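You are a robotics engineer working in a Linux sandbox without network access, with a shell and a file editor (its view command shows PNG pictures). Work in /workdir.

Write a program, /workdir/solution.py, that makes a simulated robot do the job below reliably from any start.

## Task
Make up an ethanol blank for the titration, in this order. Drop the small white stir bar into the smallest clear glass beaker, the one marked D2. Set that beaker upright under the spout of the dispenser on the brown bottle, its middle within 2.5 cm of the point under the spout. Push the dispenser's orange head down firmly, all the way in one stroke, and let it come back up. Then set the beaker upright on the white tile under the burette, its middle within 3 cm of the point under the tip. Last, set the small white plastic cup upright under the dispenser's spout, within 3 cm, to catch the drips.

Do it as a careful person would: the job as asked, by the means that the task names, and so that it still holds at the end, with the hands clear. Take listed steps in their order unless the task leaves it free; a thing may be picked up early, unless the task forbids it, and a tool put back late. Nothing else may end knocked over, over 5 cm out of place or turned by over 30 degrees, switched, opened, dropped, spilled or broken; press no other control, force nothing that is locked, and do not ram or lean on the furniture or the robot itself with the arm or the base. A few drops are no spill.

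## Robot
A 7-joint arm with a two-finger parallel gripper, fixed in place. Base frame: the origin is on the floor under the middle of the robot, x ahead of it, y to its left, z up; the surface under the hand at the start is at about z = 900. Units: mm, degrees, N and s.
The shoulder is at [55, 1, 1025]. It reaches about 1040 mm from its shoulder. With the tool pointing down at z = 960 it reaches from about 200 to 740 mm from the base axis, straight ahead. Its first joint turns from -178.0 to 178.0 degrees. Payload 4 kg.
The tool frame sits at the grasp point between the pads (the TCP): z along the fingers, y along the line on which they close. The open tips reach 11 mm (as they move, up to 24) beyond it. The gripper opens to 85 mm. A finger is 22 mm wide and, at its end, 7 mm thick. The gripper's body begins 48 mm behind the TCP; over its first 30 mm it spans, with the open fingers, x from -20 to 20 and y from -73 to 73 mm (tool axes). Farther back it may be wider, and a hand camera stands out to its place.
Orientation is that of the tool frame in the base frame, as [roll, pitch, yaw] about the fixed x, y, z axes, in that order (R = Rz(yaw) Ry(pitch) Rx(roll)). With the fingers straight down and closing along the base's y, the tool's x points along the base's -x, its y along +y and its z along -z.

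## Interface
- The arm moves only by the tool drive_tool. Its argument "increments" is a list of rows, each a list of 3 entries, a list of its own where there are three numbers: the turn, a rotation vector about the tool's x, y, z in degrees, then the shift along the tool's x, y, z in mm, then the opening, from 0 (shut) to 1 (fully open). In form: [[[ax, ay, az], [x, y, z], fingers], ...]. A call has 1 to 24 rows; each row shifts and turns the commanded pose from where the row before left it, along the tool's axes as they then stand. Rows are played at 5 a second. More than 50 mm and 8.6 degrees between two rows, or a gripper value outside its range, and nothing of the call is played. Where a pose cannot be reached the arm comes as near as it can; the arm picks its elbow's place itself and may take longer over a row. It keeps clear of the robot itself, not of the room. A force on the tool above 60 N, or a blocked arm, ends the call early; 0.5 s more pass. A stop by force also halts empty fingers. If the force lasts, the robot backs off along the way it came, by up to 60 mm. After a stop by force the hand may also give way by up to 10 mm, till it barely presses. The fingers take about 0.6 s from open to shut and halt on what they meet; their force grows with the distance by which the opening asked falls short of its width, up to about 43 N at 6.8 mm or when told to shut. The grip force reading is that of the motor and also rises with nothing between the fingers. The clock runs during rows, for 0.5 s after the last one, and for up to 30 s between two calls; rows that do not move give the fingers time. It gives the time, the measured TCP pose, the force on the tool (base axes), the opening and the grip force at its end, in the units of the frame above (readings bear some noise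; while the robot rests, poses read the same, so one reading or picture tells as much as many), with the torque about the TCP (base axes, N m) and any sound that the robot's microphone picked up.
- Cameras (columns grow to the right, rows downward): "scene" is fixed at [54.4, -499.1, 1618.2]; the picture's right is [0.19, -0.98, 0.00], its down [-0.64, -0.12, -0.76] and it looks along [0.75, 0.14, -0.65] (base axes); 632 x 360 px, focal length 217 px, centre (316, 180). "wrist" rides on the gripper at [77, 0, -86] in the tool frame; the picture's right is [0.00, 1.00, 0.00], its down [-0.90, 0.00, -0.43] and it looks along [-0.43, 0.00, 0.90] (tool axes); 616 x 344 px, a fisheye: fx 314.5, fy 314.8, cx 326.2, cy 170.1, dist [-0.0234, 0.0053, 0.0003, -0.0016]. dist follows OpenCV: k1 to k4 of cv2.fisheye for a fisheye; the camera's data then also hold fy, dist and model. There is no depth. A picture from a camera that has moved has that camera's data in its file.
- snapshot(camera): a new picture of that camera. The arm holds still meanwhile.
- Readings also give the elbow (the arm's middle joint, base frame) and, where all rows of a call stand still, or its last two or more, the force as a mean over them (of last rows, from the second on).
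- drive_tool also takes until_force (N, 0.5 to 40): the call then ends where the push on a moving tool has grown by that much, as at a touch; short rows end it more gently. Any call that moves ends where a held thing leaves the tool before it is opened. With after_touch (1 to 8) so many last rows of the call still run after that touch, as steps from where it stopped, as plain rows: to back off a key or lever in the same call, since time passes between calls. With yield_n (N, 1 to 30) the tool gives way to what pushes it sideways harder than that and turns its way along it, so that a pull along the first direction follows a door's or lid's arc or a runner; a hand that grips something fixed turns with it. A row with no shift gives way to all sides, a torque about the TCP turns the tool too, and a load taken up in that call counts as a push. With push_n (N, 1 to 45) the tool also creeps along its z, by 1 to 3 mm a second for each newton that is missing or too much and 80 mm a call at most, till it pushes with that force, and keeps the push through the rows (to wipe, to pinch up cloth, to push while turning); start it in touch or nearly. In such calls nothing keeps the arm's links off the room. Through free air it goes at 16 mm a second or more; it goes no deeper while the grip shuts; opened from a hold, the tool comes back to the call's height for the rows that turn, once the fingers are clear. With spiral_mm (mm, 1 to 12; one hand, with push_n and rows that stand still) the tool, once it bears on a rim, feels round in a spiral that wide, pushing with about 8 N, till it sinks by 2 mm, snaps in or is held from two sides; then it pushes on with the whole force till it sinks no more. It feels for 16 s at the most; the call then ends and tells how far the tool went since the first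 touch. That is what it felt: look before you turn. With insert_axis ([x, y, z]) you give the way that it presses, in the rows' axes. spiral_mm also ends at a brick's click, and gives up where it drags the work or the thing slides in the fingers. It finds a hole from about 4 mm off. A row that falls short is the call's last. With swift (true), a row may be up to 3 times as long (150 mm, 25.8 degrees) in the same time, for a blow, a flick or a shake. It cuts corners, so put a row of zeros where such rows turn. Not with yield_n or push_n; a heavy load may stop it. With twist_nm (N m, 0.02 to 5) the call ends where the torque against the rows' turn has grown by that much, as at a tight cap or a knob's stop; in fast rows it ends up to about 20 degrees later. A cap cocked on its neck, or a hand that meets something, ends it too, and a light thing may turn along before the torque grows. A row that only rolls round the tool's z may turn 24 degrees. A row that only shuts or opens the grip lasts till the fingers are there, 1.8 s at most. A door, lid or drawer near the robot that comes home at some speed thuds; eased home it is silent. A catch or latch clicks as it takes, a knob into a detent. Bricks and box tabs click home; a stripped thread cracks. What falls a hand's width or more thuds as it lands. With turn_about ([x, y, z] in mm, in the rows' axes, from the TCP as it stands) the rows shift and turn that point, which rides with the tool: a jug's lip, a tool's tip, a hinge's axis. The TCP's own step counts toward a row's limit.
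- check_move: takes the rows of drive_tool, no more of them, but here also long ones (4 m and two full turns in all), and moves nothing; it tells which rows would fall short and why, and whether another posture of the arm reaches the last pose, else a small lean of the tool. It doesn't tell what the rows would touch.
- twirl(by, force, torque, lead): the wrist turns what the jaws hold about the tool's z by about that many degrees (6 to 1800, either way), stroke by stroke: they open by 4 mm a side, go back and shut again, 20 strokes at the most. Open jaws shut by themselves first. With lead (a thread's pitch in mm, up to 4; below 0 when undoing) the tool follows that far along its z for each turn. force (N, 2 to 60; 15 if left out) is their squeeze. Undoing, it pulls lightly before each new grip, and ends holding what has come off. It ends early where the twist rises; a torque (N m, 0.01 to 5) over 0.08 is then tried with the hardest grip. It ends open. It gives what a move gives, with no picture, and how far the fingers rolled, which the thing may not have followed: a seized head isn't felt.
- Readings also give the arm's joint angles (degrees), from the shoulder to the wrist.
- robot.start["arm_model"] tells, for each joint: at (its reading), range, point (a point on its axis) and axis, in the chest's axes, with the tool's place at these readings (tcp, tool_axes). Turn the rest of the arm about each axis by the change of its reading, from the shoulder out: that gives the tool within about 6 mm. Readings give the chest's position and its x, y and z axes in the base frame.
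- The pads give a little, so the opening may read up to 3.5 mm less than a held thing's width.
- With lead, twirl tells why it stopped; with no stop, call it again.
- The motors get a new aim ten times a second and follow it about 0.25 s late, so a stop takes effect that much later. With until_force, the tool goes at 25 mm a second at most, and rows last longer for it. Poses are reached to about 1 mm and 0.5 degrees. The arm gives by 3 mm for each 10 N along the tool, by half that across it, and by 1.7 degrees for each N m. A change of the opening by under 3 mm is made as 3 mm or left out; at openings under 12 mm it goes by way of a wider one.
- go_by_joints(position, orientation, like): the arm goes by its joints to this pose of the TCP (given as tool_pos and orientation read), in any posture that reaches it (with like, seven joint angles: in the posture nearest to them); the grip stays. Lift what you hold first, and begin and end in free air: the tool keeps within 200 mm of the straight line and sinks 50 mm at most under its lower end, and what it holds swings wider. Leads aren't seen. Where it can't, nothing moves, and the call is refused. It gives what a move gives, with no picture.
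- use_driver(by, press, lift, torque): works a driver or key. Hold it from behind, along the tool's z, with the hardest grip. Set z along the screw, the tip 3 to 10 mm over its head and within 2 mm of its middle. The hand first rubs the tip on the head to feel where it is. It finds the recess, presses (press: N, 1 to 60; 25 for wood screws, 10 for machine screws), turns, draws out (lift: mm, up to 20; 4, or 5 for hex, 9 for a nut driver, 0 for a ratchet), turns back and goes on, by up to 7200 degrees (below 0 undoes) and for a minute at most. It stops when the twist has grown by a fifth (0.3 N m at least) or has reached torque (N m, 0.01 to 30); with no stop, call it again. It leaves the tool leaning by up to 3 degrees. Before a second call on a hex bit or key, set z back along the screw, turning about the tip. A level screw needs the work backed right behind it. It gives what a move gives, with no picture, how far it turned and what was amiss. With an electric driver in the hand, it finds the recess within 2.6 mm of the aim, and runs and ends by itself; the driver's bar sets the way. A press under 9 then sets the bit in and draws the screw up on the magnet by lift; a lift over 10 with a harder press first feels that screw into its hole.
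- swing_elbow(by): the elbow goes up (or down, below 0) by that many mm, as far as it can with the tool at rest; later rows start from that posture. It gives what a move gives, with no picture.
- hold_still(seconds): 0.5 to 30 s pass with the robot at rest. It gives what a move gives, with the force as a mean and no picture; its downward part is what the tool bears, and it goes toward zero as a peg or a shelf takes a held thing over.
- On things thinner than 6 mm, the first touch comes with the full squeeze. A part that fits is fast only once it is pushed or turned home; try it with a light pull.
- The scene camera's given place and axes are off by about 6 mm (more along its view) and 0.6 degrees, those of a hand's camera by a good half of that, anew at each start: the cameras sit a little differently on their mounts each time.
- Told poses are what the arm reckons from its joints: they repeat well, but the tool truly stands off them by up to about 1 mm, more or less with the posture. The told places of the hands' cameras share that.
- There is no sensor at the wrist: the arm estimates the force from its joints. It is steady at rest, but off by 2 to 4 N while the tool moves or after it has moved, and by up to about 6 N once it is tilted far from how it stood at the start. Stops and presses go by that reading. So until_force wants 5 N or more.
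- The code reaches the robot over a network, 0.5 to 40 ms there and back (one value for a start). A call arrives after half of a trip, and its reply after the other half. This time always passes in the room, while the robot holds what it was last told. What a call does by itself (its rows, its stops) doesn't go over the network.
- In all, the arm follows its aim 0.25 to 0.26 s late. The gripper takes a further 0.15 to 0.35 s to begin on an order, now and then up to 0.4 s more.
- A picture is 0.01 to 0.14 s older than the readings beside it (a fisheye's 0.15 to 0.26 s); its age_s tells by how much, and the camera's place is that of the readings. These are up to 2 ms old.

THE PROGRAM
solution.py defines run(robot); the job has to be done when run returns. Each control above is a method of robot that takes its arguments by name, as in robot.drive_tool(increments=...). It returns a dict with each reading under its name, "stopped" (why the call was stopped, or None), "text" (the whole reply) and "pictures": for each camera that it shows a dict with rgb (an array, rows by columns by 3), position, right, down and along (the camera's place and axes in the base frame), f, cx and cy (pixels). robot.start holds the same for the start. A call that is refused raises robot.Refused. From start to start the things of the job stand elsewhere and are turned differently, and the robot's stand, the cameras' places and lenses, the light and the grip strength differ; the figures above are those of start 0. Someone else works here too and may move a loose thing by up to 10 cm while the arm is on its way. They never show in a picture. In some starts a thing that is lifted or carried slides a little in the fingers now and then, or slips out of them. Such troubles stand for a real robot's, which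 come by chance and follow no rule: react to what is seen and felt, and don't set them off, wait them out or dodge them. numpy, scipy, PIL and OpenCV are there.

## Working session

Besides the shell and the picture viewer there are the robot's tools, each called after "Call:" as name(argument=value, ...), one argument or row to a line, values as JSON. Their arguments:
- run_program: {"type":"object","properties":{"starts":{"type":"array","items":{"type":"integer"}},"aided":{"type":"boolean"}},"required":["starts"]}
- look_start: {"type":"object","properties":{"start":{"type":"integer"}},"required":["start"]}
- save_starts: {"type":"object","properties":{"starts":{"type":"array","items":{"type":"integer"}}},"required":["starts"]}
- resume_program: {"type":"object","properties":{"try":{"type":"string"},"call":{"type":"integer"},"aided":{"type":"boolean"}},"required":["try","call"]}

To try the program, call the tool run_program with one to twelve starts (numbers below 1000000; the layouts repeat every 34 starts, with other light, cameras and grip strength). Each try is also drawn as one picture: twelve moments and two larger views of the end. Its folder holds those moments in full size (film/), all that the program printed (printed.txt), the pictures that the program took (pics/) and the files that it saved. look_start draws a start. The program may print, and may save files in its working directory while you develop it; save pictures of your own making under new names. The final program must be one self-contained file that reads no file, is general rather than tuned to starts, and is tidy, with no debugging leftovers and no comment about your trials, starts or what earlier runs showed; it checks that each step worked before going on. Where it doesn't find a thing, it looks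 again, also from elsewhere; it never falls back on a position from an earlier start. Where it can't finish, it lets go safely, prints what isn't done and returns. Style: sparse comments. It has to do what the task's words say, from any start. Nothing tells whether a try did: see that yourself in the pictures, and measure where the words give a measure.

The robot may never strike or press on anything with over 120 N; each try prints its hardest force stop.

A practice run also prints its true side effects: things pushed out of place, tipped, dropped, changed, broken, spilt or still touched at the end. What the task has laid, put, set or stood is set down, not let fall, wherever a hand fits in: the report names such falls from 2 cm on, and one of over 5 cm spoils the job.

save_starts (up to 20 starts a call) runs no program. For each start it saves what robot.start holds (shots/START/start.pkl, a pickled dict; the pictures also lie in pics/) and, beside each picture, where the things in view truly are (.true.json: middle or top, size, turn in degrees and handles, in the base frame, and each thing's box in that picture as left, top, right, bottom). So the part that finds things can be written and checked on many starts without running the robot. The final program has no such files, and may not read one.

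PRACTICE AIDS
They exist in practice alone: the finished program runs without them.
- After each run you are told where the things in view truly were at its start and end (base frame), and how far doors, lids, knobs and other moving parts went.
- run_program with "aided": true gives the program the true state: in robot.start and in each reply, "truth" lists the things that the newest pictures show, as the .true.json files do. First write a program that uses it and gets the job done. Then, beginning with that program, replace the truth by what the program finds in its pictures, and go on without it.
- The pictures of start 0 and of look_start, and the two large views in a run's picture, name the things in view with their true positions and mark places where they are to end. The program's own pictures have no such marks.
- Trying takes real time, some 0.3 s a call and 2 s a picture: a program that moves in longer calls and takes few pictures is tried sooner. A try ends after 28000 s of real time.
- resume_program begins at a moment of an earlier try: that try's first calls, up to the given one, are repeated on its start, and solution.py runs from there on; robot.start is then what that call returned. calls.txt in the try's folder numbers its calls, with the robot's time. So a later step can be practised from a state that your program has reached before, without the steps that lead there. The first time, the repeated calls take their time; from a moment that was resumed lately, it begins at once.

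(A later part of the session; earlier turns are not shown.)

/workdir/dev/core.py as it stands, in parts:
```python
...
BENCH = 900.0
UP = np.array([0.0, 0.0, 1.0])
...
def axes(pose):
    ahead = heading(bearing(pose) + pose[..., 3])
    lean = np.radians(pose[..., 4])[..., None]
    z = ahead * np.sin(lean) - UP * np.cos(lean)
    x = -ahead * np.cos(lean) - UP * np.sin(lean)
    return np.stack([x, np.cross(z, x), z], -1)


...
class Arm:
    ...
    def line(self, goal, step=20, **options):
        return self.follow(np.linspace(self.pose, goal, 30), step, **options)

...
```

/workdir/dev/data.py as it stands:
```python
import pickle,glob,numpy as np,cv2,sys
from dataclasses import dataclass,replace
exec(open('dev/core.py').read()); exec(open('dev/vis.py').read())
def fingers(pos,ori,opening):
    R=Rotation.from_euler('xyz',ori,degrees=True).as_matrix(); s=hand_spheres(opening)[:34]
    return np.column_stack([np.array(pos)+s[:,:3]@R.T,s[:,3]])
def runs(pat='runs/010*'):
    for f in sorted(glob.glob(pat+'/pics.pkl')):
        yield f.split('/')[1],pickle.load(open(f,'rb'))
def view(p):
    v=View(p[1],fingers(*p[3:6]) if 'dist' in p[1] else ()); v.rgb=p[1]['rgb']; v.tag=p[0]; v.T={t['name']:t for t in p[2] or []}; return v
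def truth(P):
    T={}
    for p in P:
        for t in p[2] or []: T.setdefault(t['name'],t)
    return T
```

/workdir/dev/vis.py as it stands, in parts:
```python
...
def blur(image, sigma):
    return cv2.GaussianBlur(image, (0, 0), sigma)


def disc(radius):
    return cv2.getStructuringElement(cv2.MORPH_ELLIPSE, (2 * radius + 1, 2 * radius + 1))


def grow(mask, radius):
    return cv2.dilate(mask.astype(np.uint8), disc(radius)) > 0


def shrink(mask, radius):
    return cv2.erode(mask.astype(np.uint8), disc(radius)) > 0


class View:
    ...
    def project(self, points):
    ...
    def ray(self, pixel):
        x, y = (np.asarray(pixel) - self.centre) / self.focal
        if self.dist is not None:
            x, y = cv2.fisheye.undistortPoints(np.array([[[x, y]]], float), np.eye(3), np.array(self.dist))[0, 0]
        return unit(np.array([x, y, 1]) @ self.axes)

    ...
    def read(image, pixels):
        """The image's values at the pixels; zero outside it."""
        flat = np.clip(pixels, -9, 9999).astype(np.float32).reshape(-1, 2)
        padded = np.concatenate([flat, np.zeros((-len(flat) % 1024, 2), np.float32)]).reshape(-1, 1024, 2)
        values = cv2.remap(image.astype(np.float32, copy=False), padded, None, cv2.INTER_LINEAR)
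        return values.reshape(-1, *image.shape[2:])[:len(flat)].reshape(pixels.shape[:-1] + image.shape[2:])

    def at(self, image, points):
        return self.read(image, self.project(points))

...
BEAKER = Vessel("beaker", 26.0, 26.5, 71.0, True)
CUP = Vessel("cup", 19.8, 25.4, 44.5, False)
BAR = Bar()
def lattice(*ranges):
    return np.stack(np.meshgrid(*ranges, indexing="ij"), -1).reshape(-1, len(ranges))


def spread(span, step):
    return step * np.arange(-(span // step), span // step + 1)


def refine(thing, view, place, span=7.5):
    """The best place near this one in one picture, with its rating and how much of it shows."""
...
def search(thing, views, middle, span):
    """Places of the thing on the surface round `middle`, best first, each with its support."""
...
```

Call:
run_program(
  starts=[102,103,104,105,106,107,108,109,110,111,112,113],
  aided=true,
)

```text
start 102: the program ran to its end; ended at 50 s after 45 calls; force stops 0; side effects: none; picture: runs/011_start102/film.png
truly, at the start (base frame, mm): stir bar middle [337.0, -199.0, 905.0], turned -120.0 degrees; beaker middle [499.0, 66.0, 936.0], turned 29.0 degrees; dispenser filling spot top [541.0, -301.0, 900.0], turned -135.0 degrees; dispenser piston middle [636.0, -396.0, 1207.0], slid to -0.0 (shut 0.0, open 25.0); burette tile top [354.0, -523.0, 912.0], turned -135.0 degrees; sample cup middle [412.0, -32.0, 923.0], turned 25.0 degrees; measuring cylinder middle [629.0, -78.0, 1000.0], turned -135.0 degrees; conical flask middle [219.0, -290.0, 970.0], turned -135.0 degrees; bottle cap middle [707.0, -184.0, 1021.0], turned -135.0 degrees; media bottle middle [707.0, -184.0, 965.0], turned -135.0 degrees; bottle cap middle [792.0, -71.0, 1059.0], turned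 -135.0 degrees
truly, at the end (base frame, mm): stir bar middle [337.0, -199.0, 905.0], turned -120.0 degrees; beaker middle [499.0, 66.0, 936.0], turned 29.0 degrees; dispenser filling spot top [541.0, -301.0, 900.0], turned -135.0 degrees; dispenser piston middle [636.0, -396.0, 1207.0], slid to -0.0 (shut 0.0, open 25.0); burette tile top [354.0, -523.0, 912.0], turned -135.0 degrees; sample cup middle [412.0, -32.0, 923.0], turned 25.0 degrees; measuring cylinder middle [629.0, -78.0, 1000.0], turned -135.0 degrees; bottle cap middle [707.0, -184.0, 1021.0], turned -135.0 degrees
truly, parts that move: dispenser piston slides from 0 (shut) to 25 (open) mm: -0 at the start, -0 to -0 on the way, -0 at the end; burette stopcock turns from 0 (shut) to 90 (open) degrees: -0 at the start, -0 to -0 on the way, -0 at the end; fume hood light switch turns from 0 (shut) to 90 (open) degrees: -0 at the start, -0 to -0 on the way, -0 at the end; fume hood fan switch turns from 0 (shut) to 90 (open) degrees: -0 at the start, -0 to -0 on the way, -0 at the end

start 103: the program ran to its end; ended at 49 s after 45 calls; force stops 0; side effects: none; picture: runs/011_start103/film.png
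truly, at the start (base frame, mm): stir bar middle [295.0, 327.0, 905.0], turned -24.0 degrees; beaker middle [297.0, 429.0, 936.0], turned 79.0 degrees; dispenser filling spot top [495.0, 220.0, 900.0], turned -90.0 degrees; dispenser piston middle [630.0, 220.0, 1207.0], slid to -0.0 (shut 0.0, open 25.0); burette tile top [520.0, -70.0, 912.0], turned -90.0 degrees; sample cup middle [323.0, 109.0, 923.0], turned 55.0 degrees; burette stopcock middle [493.0, -70.0, 1137.0], turned to -0.0 degrees (shut 0.0, open 90.0); conical flask middle [260.0, 0.0, 970.0], turned -90.0 degrees; bottle-top dispenser middle [594.0, 220.0, 1030.0], turned -90.0 degrees; spray bottle middle [710.0, -260.0, 1035.0], turned -180.0 degrees
truly, at the end (base frame, mm): stir bar middle [295.0, 327.0, 905.0], turned -24.0 degrees; beaker middle [297.0, 429.0, 936.0], turned 79.0 degrees; dispenser filling spot top [495.0, 220.0, 900.0], turned -90.0 degrees; dispenser piston middle [630.0, 220.0, 1207.0], slid to -0.0 (shut 0.0, open 25.0); burette tile top [520.0, -70.0, 912.0], turned -90.0 degrees; sample cup middle [323.0, 109.0, 923.0], turned 55.0 degrees; burette stopcock middle [493.0, -70.0, 1137.0], turned to -0.0 degrees (shut 0.0, open 90.0); conical flask middle [260.0, 0.0, 970.0], turned -90.0 degrees; bottle-top dispenser middle [594.0, 220.0, 1030.0], turned -90.0 degrees; bottle cap middle [530.0, 420.0, 1021.0], turned -90.0 degrees
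truly, parts that move: dispenser piston slides from 0 (shut) to 25 (open) mm: -0 at the start, -0 to -0 on the way, -0 at the end; burette stopcock turns from 0 (shut) to 90 (open) degrees: -0 at the start, -0 to -0 on the way, -0 at the end; spray bottle trigger turns from 0 (shut) to 20 (open) degrees: -0 at the start, -0 to -0 on the way, -0 at the end

start 104: the program ran to its end; ended at 49 s after 45 calls; force stops 0; side effects: none; picture: runs/011_start104/film.png
truly, at the start (base frame, mm): stir bar middle [364.0, 206.0, 905.0], turned -63.0 degrees; beaker middle [367.0, 64.0, 936.0], turned 97.0 degrees; dispenser filling spot top [595.0, 170.0, 900.0], turned -90.0 degrees; dispenser piston middle [730.0, 170.0, 1207.0], slid to -0.0 (shut 0.0, open 25.0); burette tile top [620.0, -120.0, 912.0], turned -90.0 degrees; sample cup middle [257.0, 278.0, 923.0], turned -93.0 degrees; burette stopcock middle [593.0, -120.0, 1137.0], turned to -0.0 degrees (shut 0.0, open 90.0); conical flask middle [360.0, -50.0, 970.0], turned -90.0 degrees; bottle-top dispenser middle [694.0, 170.0, 1030.0], turned -90.0 degrees; bottle cap middle [630.0, 370.0, 1021.0], turned -90.0 degrees; measuring cylinder middle [500.0, 390.0, 1000.0], turned -90.0 degrees; media bottle middle [630.0, 370.0, 965.0], turned -90.0 degrees; bottle cap middle [780.0, 370.0, 1021.0], turned -90.0 degrees; bottle cap middle [610.0, 510.0, 1059.0], turned -90.0 degrees; media bottle middle [780.0, 370.0, 965.0], turned -90.0 degrees
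truly, at the end (base frame, mm): stir bar middle [364.0, 206.0, 905.0], turned -63.0 degrees; beaker middle [367.0, 64.0, 936.0], turned 97.0 degrees; dispenser filling spot top [595.0, 170.0, 900.0], turned -90.0 degrees; dispenser piston middle [730.0, 170.0, 1207.0], slid to -0.0 (shut 0.0, open 25.0); burette tile top [620.0, -120.0, 912.0], turned -90.0 degrees; sample cup middle [257.0, 278.0, 923.0], turned -93.0 degrees; burette stopcock middle [593.0, -120.0, 1137.0], turned to -0.0 degrees (shut 0.0, open 90.0); conical flask middle [360.0, -50.0, 970.0], turned -90.0 degrees; bottle-top dispenser middle [694.0, 170.0, 1030.0], turned -90.0 degrees; measuring cylinder middle [500.0, 390.0, 1000.0], turned -90.0 degrees; bottle cap middle [630.0, 370.0, 1021.0], turned -90.0 degrees
truly, parts that move: dispenser piston slides from 0 (shut) to 25 (open) mm: -0 at the start, -0 to -0 on the way, -0 at the end; burette stopcock turns from 0 (shut) to 90 (open) degrees: -0 at the start, -0 to -0 on the way, -0 at the end; fume hood light switch turns from 0 (shut) to 90 (open) degrees: -0 at the start, -0 to -0 on the way, -0 at the end

start 105: the program ran to its end; ended at 53 s after 45 calls; force stops 0; side effects: none; picture: runs/011_start105/film.png
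truly, at the start (base frame, mm): stir bar middle [638.0, 178.0, 905.0], turned 22.0 degrees; beaker middle [395.0, -11.0, 936.0], turned -160.0 degrees; dispenser filling spot top [576.0, -194.0, 900.0], turned -135.0 degrees; dispenser piston middle [672.0, -290.0, 1207.0], slid to -0.0 (shut 0.0, open 25.0); burette tile top [389.0, -417.0, 912.0], turned -135.0 degrees; sample cup middle [328.0, -129.0, 923.0], turned 172.0 degrees; measuring cylinder middle [665.0, 28.0, 1000.0], turned -135.0 degrees; bottle cap middle [742.0, -78.0, 1021.0], turned -135.0 degrees; bottle cap middle [827.0, 35.0, 1059.0], turned -135.0 degrees; media bottle middle [742.0, -78.0, 965.0], turned -135.0 degrees; media bottle middle [827.0, 35.0, 984.0], turned -135.0 degrees; conical flask middle [255.0, -184.0, 970.0], turned -135.0 degrees
truly, at the end (base frame, mm): stir bar middle [638.0, 178.0, 905.0], turned 22.0 degrees; beaker middle [395.0, -11.0, 936.0], turned -160.0 degrees; dispenser filling spot top [576.0, -194.0, 900.0], turned -135.0 degrees; dispenser piston middle [672.0, -290.0, 1207.0], slid to -0.0 (shut 0.0, open 25.0); burette tile top [389.0, -417.0, 912.0], turned -135.0 degrees; sample cup middle [328.0, -129.0, 923.0], turned 172.0 degrees; measuring cylinder middle [665.0, 28.0, 1000.0], turned -135.0 degrees; conical flask middle [255.0, -184.0, 970.0], turned -135.0 degrees; bottle cap middle [742.0, -78.0, 1021.0], turned -135.0 degrees
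truly, parts that move: dispenser piston slides from 0 (shut) to 25 (open) mm: -0 at the start, -0 to -0 on the way, -0 at the end; burette stopcock turns from 0 (shut) to 90 (open) degrees: -0 at the start, -0 to -0 on the way, -0 at the end; fume hood light switch turns from 0 (shut) to 90 (open) degrees: -0 at the start, -0 to -0 on the way, -0 at the end; fume hood fan switch turns from 0 (shut) to 90 (open) degrees: -0 at the start, -0 to -0 on the way, -0 at the end

start 106: the program ran to its end; ended at 49 s after 45 calls; force stops 0; side effects: none; picture: runs/011_start106/film.png
truly, at the start (base frame, mm): stir bar middle [482.0, -92.0, 905.0], turned -36.0 degrees; beaker middle [443.0, -147.0, 936.0], turned -162.0 degrees; dispenser filling spot top [541.0, -301.0, 900.0], turned -135.0 degrees; dispenser piston middle [636.0, -396.0, 1207.0], slid to -0.0 (shut 0.0, open 25.0); burette tile top [354.0, -523.0, 912.0], turned -135.0 degrees; sample cup middle [253.0, -137.0, 923.0], turned -67.0 degrees; measuring cylinder middle [629.0, -78.0, 1000.0], turned -135.0 degrees; conical flask middle [219.0, -290.0, 970.0], turned -135.0 degrees; bottle cap middle [707.0, -184.0, 1021.0], turned -135.0 degrees; media bottle middle [707.0, -184.0, 965.0], turned -135.0 degrees; bottle cap middle [792.0, -71.0, 1059.0], turned -135.0 degrees
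truly, at the end (base frame, mm): stir bar middle [482.0, -92.0, 905.0], turned -36.0 degrees; beaker middle [443.0, -147.0, 936.0], turned -162.0 degrees; dispenser filling spot top [541.0, -301.0, 900.0], turned -135.0 degrees; dispenser piston middle [636.0, -396.0, 1207.0], slid to -0.0 (shut 0.0, open 25.0); burette tile top [354.0, -523.0, 912.0], turned -135.0 degrees; sample cup middle [253.0, -137.0, 923.0], turned -67.0 degrees; measuring cylinder middle [629.0, -78.0, 1000.0], turned -135.0 degrees; fume hood light switch middle [619.0, 413.0, 1260.0], turned to -0.0 degrees (shut 0.0, open 90.0); bottle cap middle [707.0, -184.0, 1021.0], turned -135.0 degrees
truly, parts that move: dispenser piston slides from 0 (shut) to 25 (open) mm: -0 at the start, -0 to -0 on the way, -0 at the end; fume hood light switch turns from 0 (shut) to 90 (open) degrees: -0 at the start, -0 to -0 on the way, -0 at the end; fume hood fan switch turns from 0 (shut) to 90 (open) degrees: -0 at the start, -0 to -0 on the way, -0 at the end; burette stopcock turns from 0 (shut) to 90 (open) degrees: -0 at the start, -0 to -0 on the way, -0 at the end

start 107: the program ran to its end; ended at 51 s after 45 calls; force stops 0; side effects: none; picture: runs/011_start107/film.png
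truly, at the start (base frame, mm): stir bar middle [521.0, 124.0, 905.0], turned -78.0 degrees; beaker middle [569.0, 72.0, 936.0], turned 147.0 degrees; dispenser filling spot top [576.0, -265.0, 900.0], turned -135.0 degrees; dispenser piston middle [672.0, -361.0, 1207.0], slid to -0.0 (shut 0.0, open 25.0); burette tile top [389.0, -488.0, 912.0], turned -135.0 degrees; sample cup middle [369.0, -216.0, 923.0], turned -110.0 degrees; measuring cylinder middle [665.0, -42.0, 1000.0], turned -135.0 degrees; bottle cap middle [742.0, -148.0, 1021.0], turned -135.0 degrees; media bottle middle [742.0, -148.0, 965.0], turned -135.0 degrees; conical flask middle [255.0, -255.0, 970.0], turned -135.0 degrees; bottle-top dispenser middle [646.0, -335.0, 1030.0], turned -135.0 degrees; bottle cap middle [827.0, -35.0, 1059.0], turned -135.0 degrees; media bottle middle [827.0, -35.0, 984.0], turned -135.0 degrees; bottle cap middle [849.0, -255.0, 1021.0], turned -135.0 degrees; media bottle middle [849.0, -255.0, 965.0], turned -135.0 degrees
truly, at the end (base frame, mm): stir bar middle [521.0, 124.0, 905.0], turned -78.0 degrees; beaker middle [569.0, 72.0, 936.0], turned 147.0 degrees; dispenser filling spot top [576.0, -265.0, 900.0], turned -135.0 degrees; dispenser piston middle [672.0, -361.0, 1207.0], slid to -0.0 (shut 0.0, open 25.0); burette tile top [389.0, -488.0, 912.0], turned -135.0 degrees; sample cup middle [369.0, -216.0, 923.0], turned -110.0 degrees; measuring cylinder middle [665.0, -42.0, 1000.0], turned -135.0 degrees; conical flask middle [255.0, -255.0, 970.0], turned -135.0 degrees
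truly, parts that move: dispenser piston slides from 0 (shut) to 25 (open) mm: -0 at the start, -0 to -0 on the way, -0 at the end; burette stopcock turns from 0 (shut) to 90 (open) degrees: -0 at the start, -0 to -0 on the way, -0 at the end; fume hood light switch turns from 0 (shut) to 90 (open) degrees: -0 at the start, -0 to -0 on the way, -0 at the end; fume hood fan switch turns from 0 (shut) to 90 (open) degrees: -0 at the start, -0 to -0 on the way, -0 at the end

start 108: the program ran to its end; ended at 51 s after 45 calls; force stops 0; side effects: none; picture: runs/011_start108/film.png
truly, at the start (base frame, mm): stir bar middle [303.0, -37.0, 905.0], turned 61.0 degrees; beaker middle [204.0, -139.0, 936.0], turned 125.0 degrees; dispenser filling spot top [506.0, -265.0, 900.0], turned -135.0 degrees; dispenser piston middle [601.0, -361.0, 1207.0], slid to -0.0 (shut 0.0, open 25.0); burette tile top [318.0, -488.0, 912.0], turned -135.0 degrees; sample cup middle [337.0, -187.0, 923.0], turned 85.0 degrees; measuring cylinder middle [594.0, -42.0, 1000.0], turned -135.0 degrees; bottle cap middle [672.0, -148.0, 1021.0], turned -135.0 degrees; conical flask middle [184.0, -255.0, 970.0], turned -135.0 degrees; media bottle middle [672.0, -148.0, 965.0], turned -135.0 degrees; bottle cap middle [757.0, -35.0, 1059.0], turned -135.0 degrees; media bottle middle [757.0, -35.0, 984.0], turned -135.0 degrees; bottle-top dispenser middle [576.0, -335.0, 1030.0], turned -135.0 degrees; burette stopcock middle [299.0, -469.0, 1137.0], turned to -0.0 degrees (shut 0.0, open 90.0)
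truly, at the end (base frame, mm): stir bar middle [303.0, -37.0, 905.0], turned 61.0 degrees; beaker middle [204.0, -139.0, 936.0], turned 125.0 degrees; dispenser filling spot top [506.0, -265.0, 900.0], turned -135.0 degrees; dispenser piston middle [601.0, -361.0, 1207.0], slid to -0.0 (shut 0.0, open 25.0); burette tile top [318.0, -488.0, 912.0], turned -135.0 degrees; sample cup middle [337.0, -187.0, 923.0], turned 85.0 degrees; measuring cylinder middle [594.0, -42.0, 1000.0], turned -135.0 degrees; bottle cap middle [672.0, -148.0, 1021.0], turned -135.0 degrees; bottle cap middle [757.0, -35.0, 1059.0], turned -135.0 degrees; fume hood light switch middle [584.0, 449.0, 1260.0], turned to -0.0 degrees (shut 0.0, open 90.0); media bottle middle [672.0, -148.0, 965.0], turned -135.0 degrees
truly, parts that move: dispenser piston slides from 0 (shut) to 25 (open) mm: -0 at the start, -0 to -0 on the way, -0 at the end; burette stopcock turns from 0 (shut) to 90 (open) degrees: -0 at the start, -0 to -0 on the way, -0 at the end; fume hood light switch turns from 0 (shut) to 90 (open) degrees: -0 at the start, -0 to -0 on the way, -0 at the end; fume hood fan switch turns from 0 (shut) to 90 (open) degrees: -0 at the start, -0 to -0 on the way, -0 at the end

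start 109: the program ran to its end; ended at 52 s after 45 calls; force stops 0; side effects: none; picture: runs/011_start109/film.png
truly, at the start (base frame, mm): stir bar middle [197.0, 473.0, 905.0], turned 1.0 degrees; beaker middle [209.0, 306.0, 936.0], turned 142.0 degrees; dispenser filling spot top [545.0, 320.0, 900.0], turned -90.0 degrees; dispenser piston middle [680.0, 320.0, 1207.0], slid to -0.0 (shut 0.0, open 25.0); burette tile top [570.0, 30.0, 912.0], turned -90.0 degrees; sample cup middle [280.0, 189.0, 923.0], turned 164.0 degrees; burette stopcock middle [543.0, 30.0, 1137.0], turned to -0.0 degrees (shut 0.0, open 90.0); conical flask middle [310.0, 100.0, 970.0], turned -90.0 degrees; spoon spatula middle [310.0, -300.0, 903.0], turned 170.0 degrees; bottle-top dispenser middle [644.0, 320.0, 1030.0], turned -90.0 degrees
truly, at the end (base frame, mm): stir bar middle [197.0, 473.0, 905.0], turned 1.0 degrees; beaker middle [209.0, 306.0, 936.0], turned 142.0 degrees; dispenser filling spot top [545.0, 320.0, 900.0], turned -90.0 degrees; dispenser piston middle [680.0, 320.0, 1207.0], slid to -0.0 (shut 0.0, open 25.0); burette tile top [570.0, 30.0, 912.0], turned -90.0 degrees; sample cup middle [280.0, 189.0, 923.0], turned 164.0 degrees; burette stopcock middle [543.0, 30.0, 1137.0], turned to -0.0 degrees (shut 0.0, open 90.0); conical flask middle [310.0, 100.0, 970.0], turned -90.0 degrees
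truly, parts that move: dispenser piston slides from 0 (shut) to 25 (open) mm: -0 at the start, -0 to -0 on the way, -0 at the end; burette stopcock turns from 0 (shut) to 90 (open) degrees: -0 at the start, -0 to -0 on the way, -0 at the end; ultrasonic bath time dial turns from 0 (shut) to 90 (open) degrees: 0 at the start, 0 to 0 on the way, 0 at the end

start 110: the program ran to its end; ended at 53 s after 45 calls; force stops 0; side effects: none; picture: runs/011_start110/film.png
truly, at the start (base frame, mm): stir bar middle [467.0, 110.0, 905.0], turned -142.0 degrees; beaker middle [413.0, -103.0, 936.0], turned 85.0 degrees; dispenser filling spot top [541.0, -230.0, 900.0], turned -135.0 degrees; dispenser piston middle [636.0, -325.0, 1207.0], slid to -0.0 (shut 0.0, open 25.0); burette tile top [354.0, -453.0, 912.0], turned -135.0 degrees; sample cup middle [259.0, -58.0, 923.0], turned -98.0 degrees; measuring cylinder middle [629.0, -7.0, 1000.0], turned -135.0 degrees; conical flask middle [219.0, -219.0, 970.0], turned -135.0 degrees; bottle cap middle [707.0, -113.0, 1021.0], turned -135.0 degrees; media bottle middle [707.0, -113.0, 965.0], turned -135.0 degrees; bottle cap middle [792.0, 0.0, 1059.0], turned -135.0 degrees
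truly, at the end (base frame, mm): stir bar middle [467.0, 110.0, 905.0], turned -142.0 degrees; beaker middle [413.0, -103.0, 936.0], turned 85.0 degrees; dispenser filling spot top [541.0, -230.0, 900.0], turned -135.0 degrees; dispenser piston middle [636.0, -325.0, 1207.0], slid to -0.0 (shut 0.0, open 25.0); burette tile top [354.0, -453.0, 912.0], turned -135.0 degrees; sample cup middle [259.0, -58.0, 923.0], turned -98.0 degrees; measuring cylinder middle [629.0, -7.0, 1000.0], turned -135.0 degrees; bottle cap middle [707.0, -113.0, 1021.0], turned -135.0 degrees; conical flask middle [219.0, -219.0, 970.0], turned -135.0 degrees; bottle cap middle [792.0, 0.0, 1059.0], turned -135.0 degrees
truly, parts that move: dispenser piston slides from 0 (shut) to 25 (open) mm: -0 at the start, -0 to -0 on the way, -0 at the end; burette stopcock turns from 0 (shut) to 90 (open) degrees: -0 at the start, -0 to -0 on the way, -0 at the end; fume hood light switch turns from 0 (shut) to 90 (open) degrees: -0 at the start, -0 to -0 on the way, -0 at the end; fume hood fan switch turns from 0 (shut) to 90 (open) degrees: -0 at the start, -0 to -0 on the way, -0 at the end

start 111: the program ran to its end; ended at 52 s after 45 calls; force stops 0; side effects: none; picture: runs/011_start111/film.png
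truly, at the start (base frame, mm): stir bar middle [529.0, 11.0, 905.0], turned 172.0 degrees; beaker middle [467.0, -47.0, 936.0], turned 48.0 degrees; dispenser filling spot top [541.0, -230.0, 900.0], turned -135.0 degrees; dispenser piston middle [636.0, -325.0, 1207.0], slid to -0.0 (shut 0.0, open 25.0); burette tile top [354.0, -453.0, 912.0], turned -135.0 degrees; sample cup middle [351.0, 11.0, 923.0], turned 64.0 degrees; measuring cylinder middle [629.0, -7.0, 1000.0], turned -135.0 degrees; bottle cap middle [707.0, -113.0, 1021.0], turned -135.0 degrees; bottle cap middle [792.0, 0.0, 1059.0], turned -135.0 degrees; media bottle middle [707.0, -113.0, 965.0], turned -135.0 degrees; media bottle middle [792.0, 0.0, 984.0], turned -135.0 degrees; conical flask middle [219.0, -219.0, 970.0], turned -135.0 degrees; fume hood light switch middle [619.0, 484.0, 1260.0], turned to -0.0 degrees (shut 0.0, open 90.0); bottle-top dispenser middle [611.0, -300.0, 1030.0], turned -135.0 degrees; bottle cap middle [813.0, -219.0, 1021.0], turned -135.0 degrees
truly, at the end (base frame, mm): stir bar middle [529.0, 11.0, 905.0], turned 172.0 degrees; beaker middle [467.0, -47.0, 936.0], turned 48.0 degrees; dispenser filling spot top [541.0, -230.0, 900.0], turned -135.0 degrees; burette tile top [354.0, -453.0, 912.0], turned -135.0 degrees; sample cup middle [351.0, 11.0, 923.0], turned 64.0 degrees; measuring cylinder middle [629.0, -7.0, 1000.0], turned -135.0 degrees; bottle cap middle [707.0, -113.0, 1021.0], turned -135.0 degrees; conical flask middle [219.0, -219.0, 970.0], turned -135.0 degrees; bottle cap middle [792.0, 0.0, 1059.0], turned -135.0 degrees
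truly, parts that move: dispenser piston slides from 0 (shut) to 25 (open) mm: -0 at the start, -0 to -0 on the way, -0 at the end; fume hood light switch turns from 0 (shut) to 90 (open) degrees: -0 at the start, -0 to -0 on the way, -0 at the end; burette stopcock turns from 0 (shut) to 90 (open) degrees: -0 at the start, -0 to -0 on the way, -0 at the end; fume hood fan switch turns from 0 (shut) to 90 (open) degrees: -0 at the start, -0 to -0 on the way, -0 at the end

start 112: the program ran to its end; ended at 51 s after 45 calls; force stops 0; side effects: none; picture: runs/011_start112/film.png
truly, at the start (base frame, mm): stir bar middle [569.0, 66.0, 905.0], turned -3.0 degrees; beaker middle [499.0, 97.0, 936.0], turned -159.0 degrees; dispenser filling spot top [506.0, -265.0, 900.0], turned -135.0 degrees; dispenser piston middle [601.0, -361.0, 1207.0], slid to -0.0 (shut 0.0, open 25.0); burette tile top [318.0, -488.0, 912.0], turned -135.0 degrees; sample cup middle [373.0, -37.0, 923.0], turned -31.0 degrees; measuring cylinder middle [594.0, -42.0, 1000.0], turned -135.0 degrees; bottle cap middle [672.0, -148.0, 1021.0], turned -135.0 degrees; media bottle middle [672.0, -148.0, 965.0], turned -135.0 degrees; bottle cap middle [757.0, -35.0, 1059.0], turned -135.0 degrees; bottle-top dispenser middle [576.0, -335.0, 1030.0], turned -135.0 degrees; media bottle middle [757.0, -35.0, 984.0], turned -135.0 degrees; bottle cap middle [778.0, -255.0, 1021.0], turned -135.0 degrees; media bottle middle [778.0, -255.0, 965.0], turned -135.0 degrees; conical flask middle [184.0, -255.0, 970.0], turned -135.0 degrees; bottle cap middle [856.0, -177.0, 1021.0], turned -135.0 degrees
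truly, at the end (base frame, mm): stir bar middle [569.0, 66.0, 905.0], turned -3.0 degrees; beaker middle [499.0, 97.0, 936.0], turned -159.0 degrees; dispenser filling spot top [506.0, -265.0, 900.0], turned -135.0 degrees; dispenser piston middle [601.0, -361.0, 1207.0], slid to -0.0 (shut 0.0, open 25.0); burette tile top [318.0, -488.0, 912.0], turned -135.0 degrees; sample cup middle [373.0, -37.0, 923.0], turned -31.0 degrees; measuring cylinder middle [594.0, -42.0, 1000.0], turned -135.0 degrees; bottle cap middle [672.0, -148.0, 1021.0], turned -135.0 degrees; bottle cap middle [757.0, -35.0, 1059.0], turned -135.0 degrees; media bottle middle [672.0, -148.0, 965.0], turned -135.0 degrees
truly, parts that move: dispenser piston slides from 0 (shut) to 25 (open) mm: -0 at the start, -0 to -0 on the way, -0 at the end; burette stopcock turns from 0 (shut) to 90 (open) degrees: -0 at the start, -0 to -0 on the way, -0 at the end; fume hood light switch turns from 0 (shut) to 90 (open) degrees: -0 at the start, -0 to -0 on the way, -0 at the end; fume hood fan switch turns from 0 (shut) to 90 (open) degrees: -0 at the start, -0 to -0 on the way, -0 at the end

start 113: the program ran to its end; ended at 49 s after 45 calls; force stops 0; side effects: none; picture: runs/011_start113/film.png
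truly, at the start (base frame, mm): stir bar middle [197.0, 256.0, 905.0], turned 88.0 degrees; beaker middle [293.0, 200.0, 936.0], turned 58.0 degrees; dispenser filling spot top [495.0, 170.0, 900.0], turned -90.0 degrees; dispenser piston middle [630.0, 170.0, 1207.0], slid to -0.0 (shut 0.0, open 25.0); burette tile top [520.0, -120.0, 912.0], turned -90.0 degrees; sample cup middle [155.0, 84.0, 923.0], turned -81.0 degrees; burette stopcock middle [493.0, -120.0, 1137.0], turned to -0.0 degrees (shut 0.0, open 90.0); conical flask middle [260.0, -50.0, 970.0], turned -90.0 degrees; bottle-top dispenser middle [594.0, 170.0, 1030.0], turned -90.0 degrees; spray bottle middle [710.0, -310.0, 1035.0], turned -180.0 degrees
truly, at the end (base frame, mm): stir bar middle [197.0, 256.0, 905.0], turned 88.0 degrees; beaker middle [293.0, 200.0, 936.0], turned 58.0 degrees; dispenser filling spot top [495.0, 170.0, 900.0], turned -90.0 degrees; dispenser piston middle [630.0, 170.0, 1207.0], slid to -0.0 (shut 0.0, open 25.0); burette tile top [520.0, -120.0, 912.0], turned -90.0 degrees; sample cup middle [155.0, 84.0, 923.0], turned -81.0 degrees; burette stopcock middle [493.0, -120.0, 1137.0], turned to -0.0 degrees (shut 0.0, open 90.0); conical flask middle [260.0, -50.0, 970.0], turned -90.0 degrees; bottle-top dispenser middle [594.0, 170.0, 1030.0], turned -90.0 degrees; bottle cap middle [530.0, 370.0, 1021.0], turned -90.0 degrees; measuring cylinder middle [400.0, 390.0, 1000.0], turned -90.0 degrees; media bottle middle [530.0, 370.0, 965.0], turned -90.0 degrees
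truly, parts that move: dispenser piston slides from 0 (shut) to 25 (open) mm: -0 at the start, -0 to -0 on the way, -0 at the end; burette stopcock turns from 0 (shut) to 90 (open) degrees: -0 at the start, -0 to -0 on the way, -0 at the end; spray bottle trigger turns from 0 (shut) to 20 (open) degrees: -0 at the start, -0 to -0 on the way, -0 at the end
```

```bash
cd /workdir; grep -c "out of reach" runs/011*/log.txt | tr '\n' ' '; grep drive_tool runs/011_start102/log.txt | sed 's/open.*q /q /' | cut -c1-150 | tail -15
cat >> dev/vis.py <<'E'


# ---------------------------------------------------------------- fixtures

def find_head(views):
    """Middle of the dispenser's orange head, where the rays to it from several pictures meet."""
    rays = []
    for view in views:
        mask = grow(shrink((view.orange > 0) & view.valid, 2), 2)
        count, _, boxes, middles = cv2.connectedComponentsWithStats(mask.astype(np.uint8))
        for (left, top, width, height, area), middle in zip(boxes[1:], middles[1:]):
            whole = min(left, top, mask.shape[1] - left - width, mask.shape[0] - top - height) > 0
            if whole and area > 150:
                rays.append((view, view.ray(middle), np.sqrt(area) / view.focal[0]))

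    def meet(group):
        across = [np.eye(3) - np.outer(ray, ray) for _, ray, _ in group]
        return np.linalg.lstsq(sum(across), sum(a @ view.eye for a, (view, _, _) in zip(across, group)))[0]

    def agreeing(point):
        return [(view, ray, size) for view, ray, size in rays
                if np.linalg.norm(np.cross(point - view.eye, ray)) < 14 and 28 < size * (point - view.eye) @ ray < 65]

    points = [meet(pair) for pair in combinations(rays, 2) if pair[0][0] is not pair[1][0]]
    group = max((agreeing(point) for point in points if point[2] > BENCH + 200), key=len, default=[])
    return meet(group) if len(group) > 1 else None


def find_burette(views):
    """The point of the bench under the burette, an upright blue line."""
    heights = np.linspace(265, 400, 10)[:, None] * UP
    middle, score = np.array([400.0, 0.0, BENCH]), 0
    for span, step in ((800, 8), (16, 1.5)):
        cells = middle + lattice(spread(span, step), spread(span, step), (0,))
        votes = []
        for view in views:
            tint = np.clip(-view.yellow, 0, 0.3) * view.valid
            tint = blur(cv2.morphologyEx(tint, cv2.MORPH_TOPHAT, disc(16)), 1 + step / 2)
            votes.append(np.sort(view.at(tint, cells[:, None] + heights), 1)[:, 3:8].mean(1))
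        votes = np.sort(votes, 0)[:-1].sum(0) + np.sort(votes, 0)[-2]
        middle, score = cells[np.argmax(votes)], votes.max()
    return middle, score
E
sed -i 's/^from dataclasses import dataclass,replace/from itertools import combinations/' dev/data.py
cat > dev/v8.py <<'E'
exec(open('dev/data.py').read())
import time
for name,P in runs('runs/011*'):
    T=truth(P); vs=[view(p) for p in P if p[0] in('arc','far')]; far=[v for v in vs if v.tag=='far']
    h=find_head(vs); t=time.time(); b,s=find_burette(far); t=time.time()-t
    print(name,'head',None if h is None else (h-T['dispenser piston']['centre']).round(),'burette',(b-T['burette tile']['top']).round()[:2],'%.2f %.1fs'%(s,t),end='')
    arc=[v for v in vs if v.tag=='arc']
    for n,V in(('beaker',BEAKER),('sample cup',CUP),('stir bar',BAR)):
        c=np.array(T[n]['centre']); f=search(V,arc,np.array([60,0,900.]),740)
        good=[x for x in f if np.linalg.norm(x[1][:2]-c[:2])<25]; bad=[x for x in f if np.linalg.norm(x[1][:2]-c[:2])>=25]
        print(' | %s %s nx %s'%(n[:4],'%.2f e%.0f'%(good[0][0],np.linalg.norm(good[0][1][:2]-c[:2])) if good else 'MISS', '%.2f'%(bad[0][0]) if bad else '-'),end='')
    print()
E
time python3 dev/v8.py
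```

```text
runs/011_start102/log.txt:2 runs/011_start103/log.txt:2 runs/011_start104/log.txt:2 runs/011_start105/log.txt:2 runs/011_start106/log.txt:2 runs/011_start107/log.txt:2 runs/011_start108/log.txt:2 runs/011_start109/log.txt:2 runs/011_start110/log.txt:2 runs/011_start111/log.txt:2 runs/011_start112/log.txt:2 runs/011_start113/log.txt:2   #1 drive_tool t=1.1 [339.8, -0.2, 1200.0] q [-101, -21, -64, 81, -20, 107, -148]  elbow [81, 154, 1416] []
  #5 drive_tool t=15.1 [135.4, 289.4, 1214.5] q [30, -26, -19, 100, -22, 77, 26]  elbow [-99, -100, 1401] []
  #8 drive_tool t=17.6 [252.9, 229.7, 1215.2] q [20, -24, -13, 100, -15, 74, 18]  elbow [-102, -65, 1408] []
  #11 drive_tool t=20.1 [331.5, 126.0, 1214.9] q [9, -23, -7, 100, -7, 72, 9]  elbow [-105, -32, 1411] []
  #14 drive_tool t=22.7 [359.5, 0.1, 1214.9] q [-1, -23, 0, 100, -1, 72, 1]  elbow [-105, -1, 1412] []
  #17 drive_tool t=25.1 [331.4, -126.9, 1214.6] q [-12, -24, 6, 101, 6, 72, -7]  elbow [-108, 31, 1410] []
  #20 drive_tool t=27.5 [252.1, -230.4, 1214.9] q [-23, -25, 12, 101, 13, 74, -15]  elbow [-102, 63, 1408] []
  #23 drive_tool t=29.9 [137.6, -290.3, 1215.5] q [-26, -28, 20, 101, 24, 77, -28]  elbow [-118, 79, 1398] []
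  #26 drive_tool t=32.5 [124.4, -364.1, 1300.0] q [-30, -36, 14, 114, 54, 51, -50]  elbow [-157, 116, 1366] []
  #29 drive_tool t=35.2 [273.5, -303.6, 1300.3] q [-17, -34, 11, 114, 46, 44, -44]  elbow [-167, 62, 1373] []
  #32 drive_tool t=37.9 [380.4, -184.5, 1299.9] q [0, -34, 9, 114, 38, 39, -36]  elbow [-173, -8, 1375] []
  #35 drive_tool t=40.4 [429.1, -31.4, 1299.6] q [18, -33, 6, 114, 30, 37, -29]  elbow [-155, -74, 1379] []
  #38 drive_tool t=43.0 [406.8, 126.5, 1299.7] q [37, -33, 5, 114, 23, 35, -22]  elbow [-118, -142, 1379] []
  #41 drive_tool t=45.8 [320.7, 261.9, 1300.6] q [56, -32, 3, 114, 14, 33, -14]  elbow [-63, -189, 1380] []
  #44 drive_tool t=49.3 [386.5, 57.0, 1219.5] q [44, -5, 30, 80, 4, 95, -3]  elbow [39, -30, 1444] []
011_start102 head [-6.  7.  3.] burette [-2.  6.] 0.55 0.3s | beak 1.22 e3 nx -0.17 | samp 0.79 e1 nx -0.32 | stir 0.68 e4 nx 0.33
011_start103 head [ 5.  4. -6.] burette [6. 1.] 0.60 0.3s | beak 1.04 e1 nx -0.25 | samp 0.43 e3 nx -0.14 | stir 1.46 e2 nx 0.79
011_start104 head [ 2.  3. -5.] burette [4. 2.] 0.59 0.3s | beak 0.68 e3 nx -0.15 | samp 0.93 e1 nx -0.19 | stir 1.93 e2 nx 0.44
011_start105 head [ 3. -1. -4.] burette [ 3. -2.] 0.60 0.3s | beak 0.88 e1 nx -0.19 | samp 0.63 e3 nx -0.09 | stir 2.06 e1 nx 0.38
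011_start106 head [-9.  4.  3.] burette [-7.  6.] 0.62 0.3s | beak 1.05 e3 nx -0.17 | samp 0.65 e4 nx -0.30 | stir 0.14 e3 nx 0.40
011_start107 head [ 5.  2. -3.] burette [ 4. -2.] 0.74 0.3s | beak 1.26 e5 nx 0.18 | samp 1.00 e4 nx -0.18 | stir 1.47 e6 nx 0.27
011_start108 head [-6.  9. -3.] burette [-1. 10.] 0.57 0.3s | beak 0.80 e8 nx -0.22 | samp 0.95 e5 nx -0.25 | stir 1.05 e9 nx 0.37
011_start109 head [-19.  -8.   7.] burette [-15.   0.] 0.60 0.3s | beak 0.55 e7 nx -0.15 | samp 0.45 e8 nx -0.31 | stir 1.08 e9 nx 0.83
011_start110 head [ 9. -4. -2.] burette [ 4. -4.] 0.62 0.3s | beak 1.03 e6 nx -0.18 | samp 0.88 e4 nx -0.14 | stir 1.84 e4 nx 0.29
011_start111 head [-1.  0. -1.] burette [-0.  0.] 0.59 0.3s | beak 1.14 e1 nx -0.23 | samp 0.60 e3 nx -0.14 | stir 1.58 e1 nx 0.21
011_start112 head [-0.  2. -5.] burette [0. 2.] 0.57 0.3s | beak 1.24 e3 nx -0.18 | samp 0.60 e2 nx -0.24 | stir 2.30 e4 nx 0.42
011_start113 head [-3. -1.  5.] burette [-2.  2.] 0.47 0.3s | beak 0.47 e3 nx -0.36 | samp -0.09 e2 nx -0.24 | stir 0.73 e1 nx 0.03
real	1m29.467s
user	1m55.527s
sys	0m2.413s
```

```bash
cd /workdir; cat > dev/v9.py <<'E'
exec(open('dev/data.py').read())
ims=[]
for name,P in list(runs('runs/011*'))[:9]:
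    vs=[view(p) for p in P if p[0] in('arc','far')]
    L=np.percentile([v.light for v in vs],70,axis=0)
    im=np.dstack([np.clip((L+1.7)/1.7,0,1)*255]*3).astype(np.uint8)
    p=P[3]; R=Rotation.from_euler('xyz',p[4],degrees=True).as_matrix(); v=view(p)
    im[np.abs(L+0.45)<0.1]=(0,255,0)
    for x in(-11,11):
        for y in(-49.5,-42.5,42.5,49.5):
            cv2.circle(im,np.round(v.project(p[3]+R@[x,y,11])).astype(int),1,(255,0,0),-1)
    ims.append(cv2.resize(np.hstack([im[200:320,150:250],im[200:320,400:500]]),None,fx=2.5,fy=2.5,interpolation=cv2.INTER_NEAREST))
cv2.imwrite('dev/m.png',np.vstack([np.hstack(ims[i:i+3]) for i in(0,3,6)])[:,:,::-1])
E
python3 dev/v9.py
```

```text
(no output)
```

View /workdir/dev/m.png

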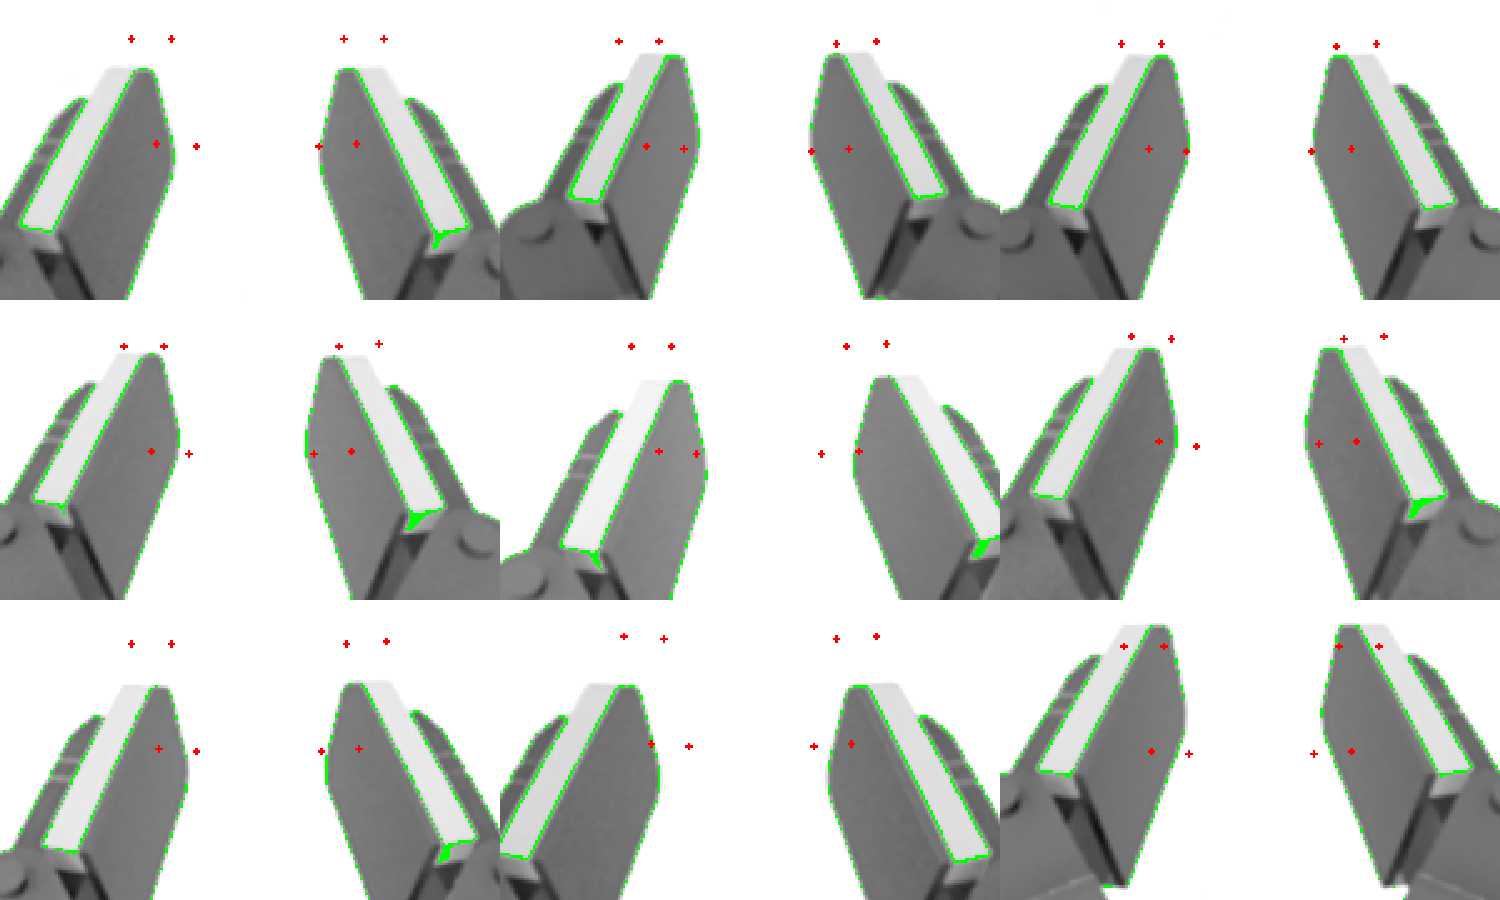

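```bash
cd /workdir; cat > dev/v10.py <<'E'
exec(open('dev/data.py').read())
def tips(vs):
    L=np.percentile([v.light for v in vs],70,axis=0)
    dark=shrink(grow(L<-0.55,1),1); out=[]
    for sl,inner in((np.s_[180:300,150:300],np.max),(np.s_[180:300,350:500],np.min)):
        r,c=np.nonzero(dark[sl]); out.append((inner(c)+sl[1].start,r.min()+sl[0].start))
    return np.array(out,float)
res=[];data=[]
for name,P in runs('runs/011*'):
    T=truth(P); ps=[p for p in P if p[0] in('arc','far')]; vs=[view(p) for p in ps]
    obs=[]
    for v,p in zip(vs,ps):
        for n,V,h in(('beaker',BEAKER,45),('sample cup',CUP,35),('stir bar',BAR,5)):
            c=np.array([*T[n]['centre'][:2],900,T[n]['yaw']])
            pl,r,cv=refine(V,v,c,10)
            if r>0.62 and cv>0.9: obs.append((v,c[:3]+h*UP,v.project(pl[:3]+h*UP)))
        m=grow(shrink((v.orange>0)&v.valid,2),2); c=np.array(T['dispenser piston']['centre']); u=v.project(c)
        if 30<u[0]<586 and 30<u[1]<300:
            n,lab,st,mid=cv2.connectedComponentsWithStats(m.astype(np.uint8)); k=lab[int(u[1]),int(u[0])]
            if k: obs.append((v,c+2*UP,mid[k]))
    def pr(v,x,pt):
        q=(pt-v.eye)@v.axes.T; q=Rotation.from_rotvec(np.radians(x[3:])).apply(q-x[:3]); return v.project(v.eye+q@v.axes)
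    f=lambda x:np.concatenate([pr(v,x,pt)-u for v,pt,u in obs]+[x[:3]/4,x[3:]/0.5])
    s=optimize.least_squares(f,np.zeros(6)+0.01,diff_step=None,x_scale=1,jac=lambda x:np.array([(f(x+d)-f(x-d))/0.2 for d in np.eye(6)*0.1]).T)
    p=ps[3];v=vs[3];R=Rotation.from_euler('xyz',p[4],degrees=True).as_matrix(); t=tips(vs)
    W=lambda q:p[3]+R@q
    pred=lambda x:np.array([[pr(v,x,W([-11,y,11]))[0],pr(v,x,W([11,y*1.04,11]))[1]] for y in(-42.5,42.5)])
    print(name,len(obs),'rms %.2f'%np.sqrt(np.mean(s.fun[:-6]**2)),s.x.round(2),'tips raw',(t-pred(np.zeros(6))).round(1).ravel(),'fit',(t-pred(s.x)).round(1).ravel())
E
time python3 dev/v10.py
```

```text
011_start102 15 rms 1.03 [ 1.82 -0.58  3.   -0.2   0.07 -0.29] tips raw [-9.5 13.5  0.4 13.4] fit [-4.2  9.5  1.5 10.2]
011_start103 12 rms 0.95 [-1.49 -2.28 -4.47  0.32 -0.42 -0.13] tips raw [ 2.8  5.4 -1.1  4.1] fit [-1.8  2.7  1.1  2.2]
011_start104 12 rms 0.79 [-0.1   0.62 -4.16 -0.25 -0.29  0.05] tips raw [-1.5  5.8 -0.5  6.1] fit [-2.9  7.6  3.6  7.7]
011_start105 12 rms 0.82 [ 2.67 -3.24 -3.44  0.36  0.12  0.13] tips raw [-6.1  4.2 -3.   5.3] fit [-3.7 -0.1  5.1 -0. ]
011_start106 11 rms 0.84 [-1.86 -2.15  2.69 -0.17  0.07 -0.04] tips raw [ 2.8 16.5 13.8 14.7] fit [-0.3  8.8  7.6  7.6]
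011_start107 19 rms 0.93 [ 2.03 -0.3  -1.89  0.2  -0.34 -0.23] tips raw [-8.5  6.6 -5.4  6.7] fit [-4.   7.2  1.9  7.9]
011_start108 11 rms 1.04 [ 0.31 -3.57 -1.07 -0.72 -0.31 -0.18] tips raw [-4.3 18.4  2.5 16.8] fit [-3.4  5.7  5.7  4.9]
011_start109 10 rms 1.16 [-0.18 -4.    6.7  -0.46 -0.32 -0.2 ] tips raw [-12.5  17.8   6.7  18.5] fit [-7.2  1.8  3.4  3.4]
011_start110 15 rms 1.01 [ 0.38  4.08 -0.89  0.   -0.06 -0.12] tips raw [-3.1 -9.3  3.1 -9. ] fit [-2.2  1.2  4.1  1.9]
011_start111 15 rms 0.80 [ 0.06  0.18  0.34 -0.28  0.13 -0.16] tips raw [-0.3  7.6  5.8  6.4] fit [-0.8  6.1  4.7  5.6]
011_start112 20 rms 0.93 [-0.76 -4.93 -3.16  0.23 -0.23 -0.14] tips raw [ 0.1 14.6 -0.9 14.6] fit [-3.5  4.3  1.4  5.1]
011_start113 7 rms 1.15 [-0.43 -0.67  2.77  0.17 -0.02  0.16] tips raw [-6.2  2.9  6.4  3.9] fit [-5.   1.2  3.9  1.7]
real	0m14.575s
user	0m14.708s
sys	0m0.236s
```

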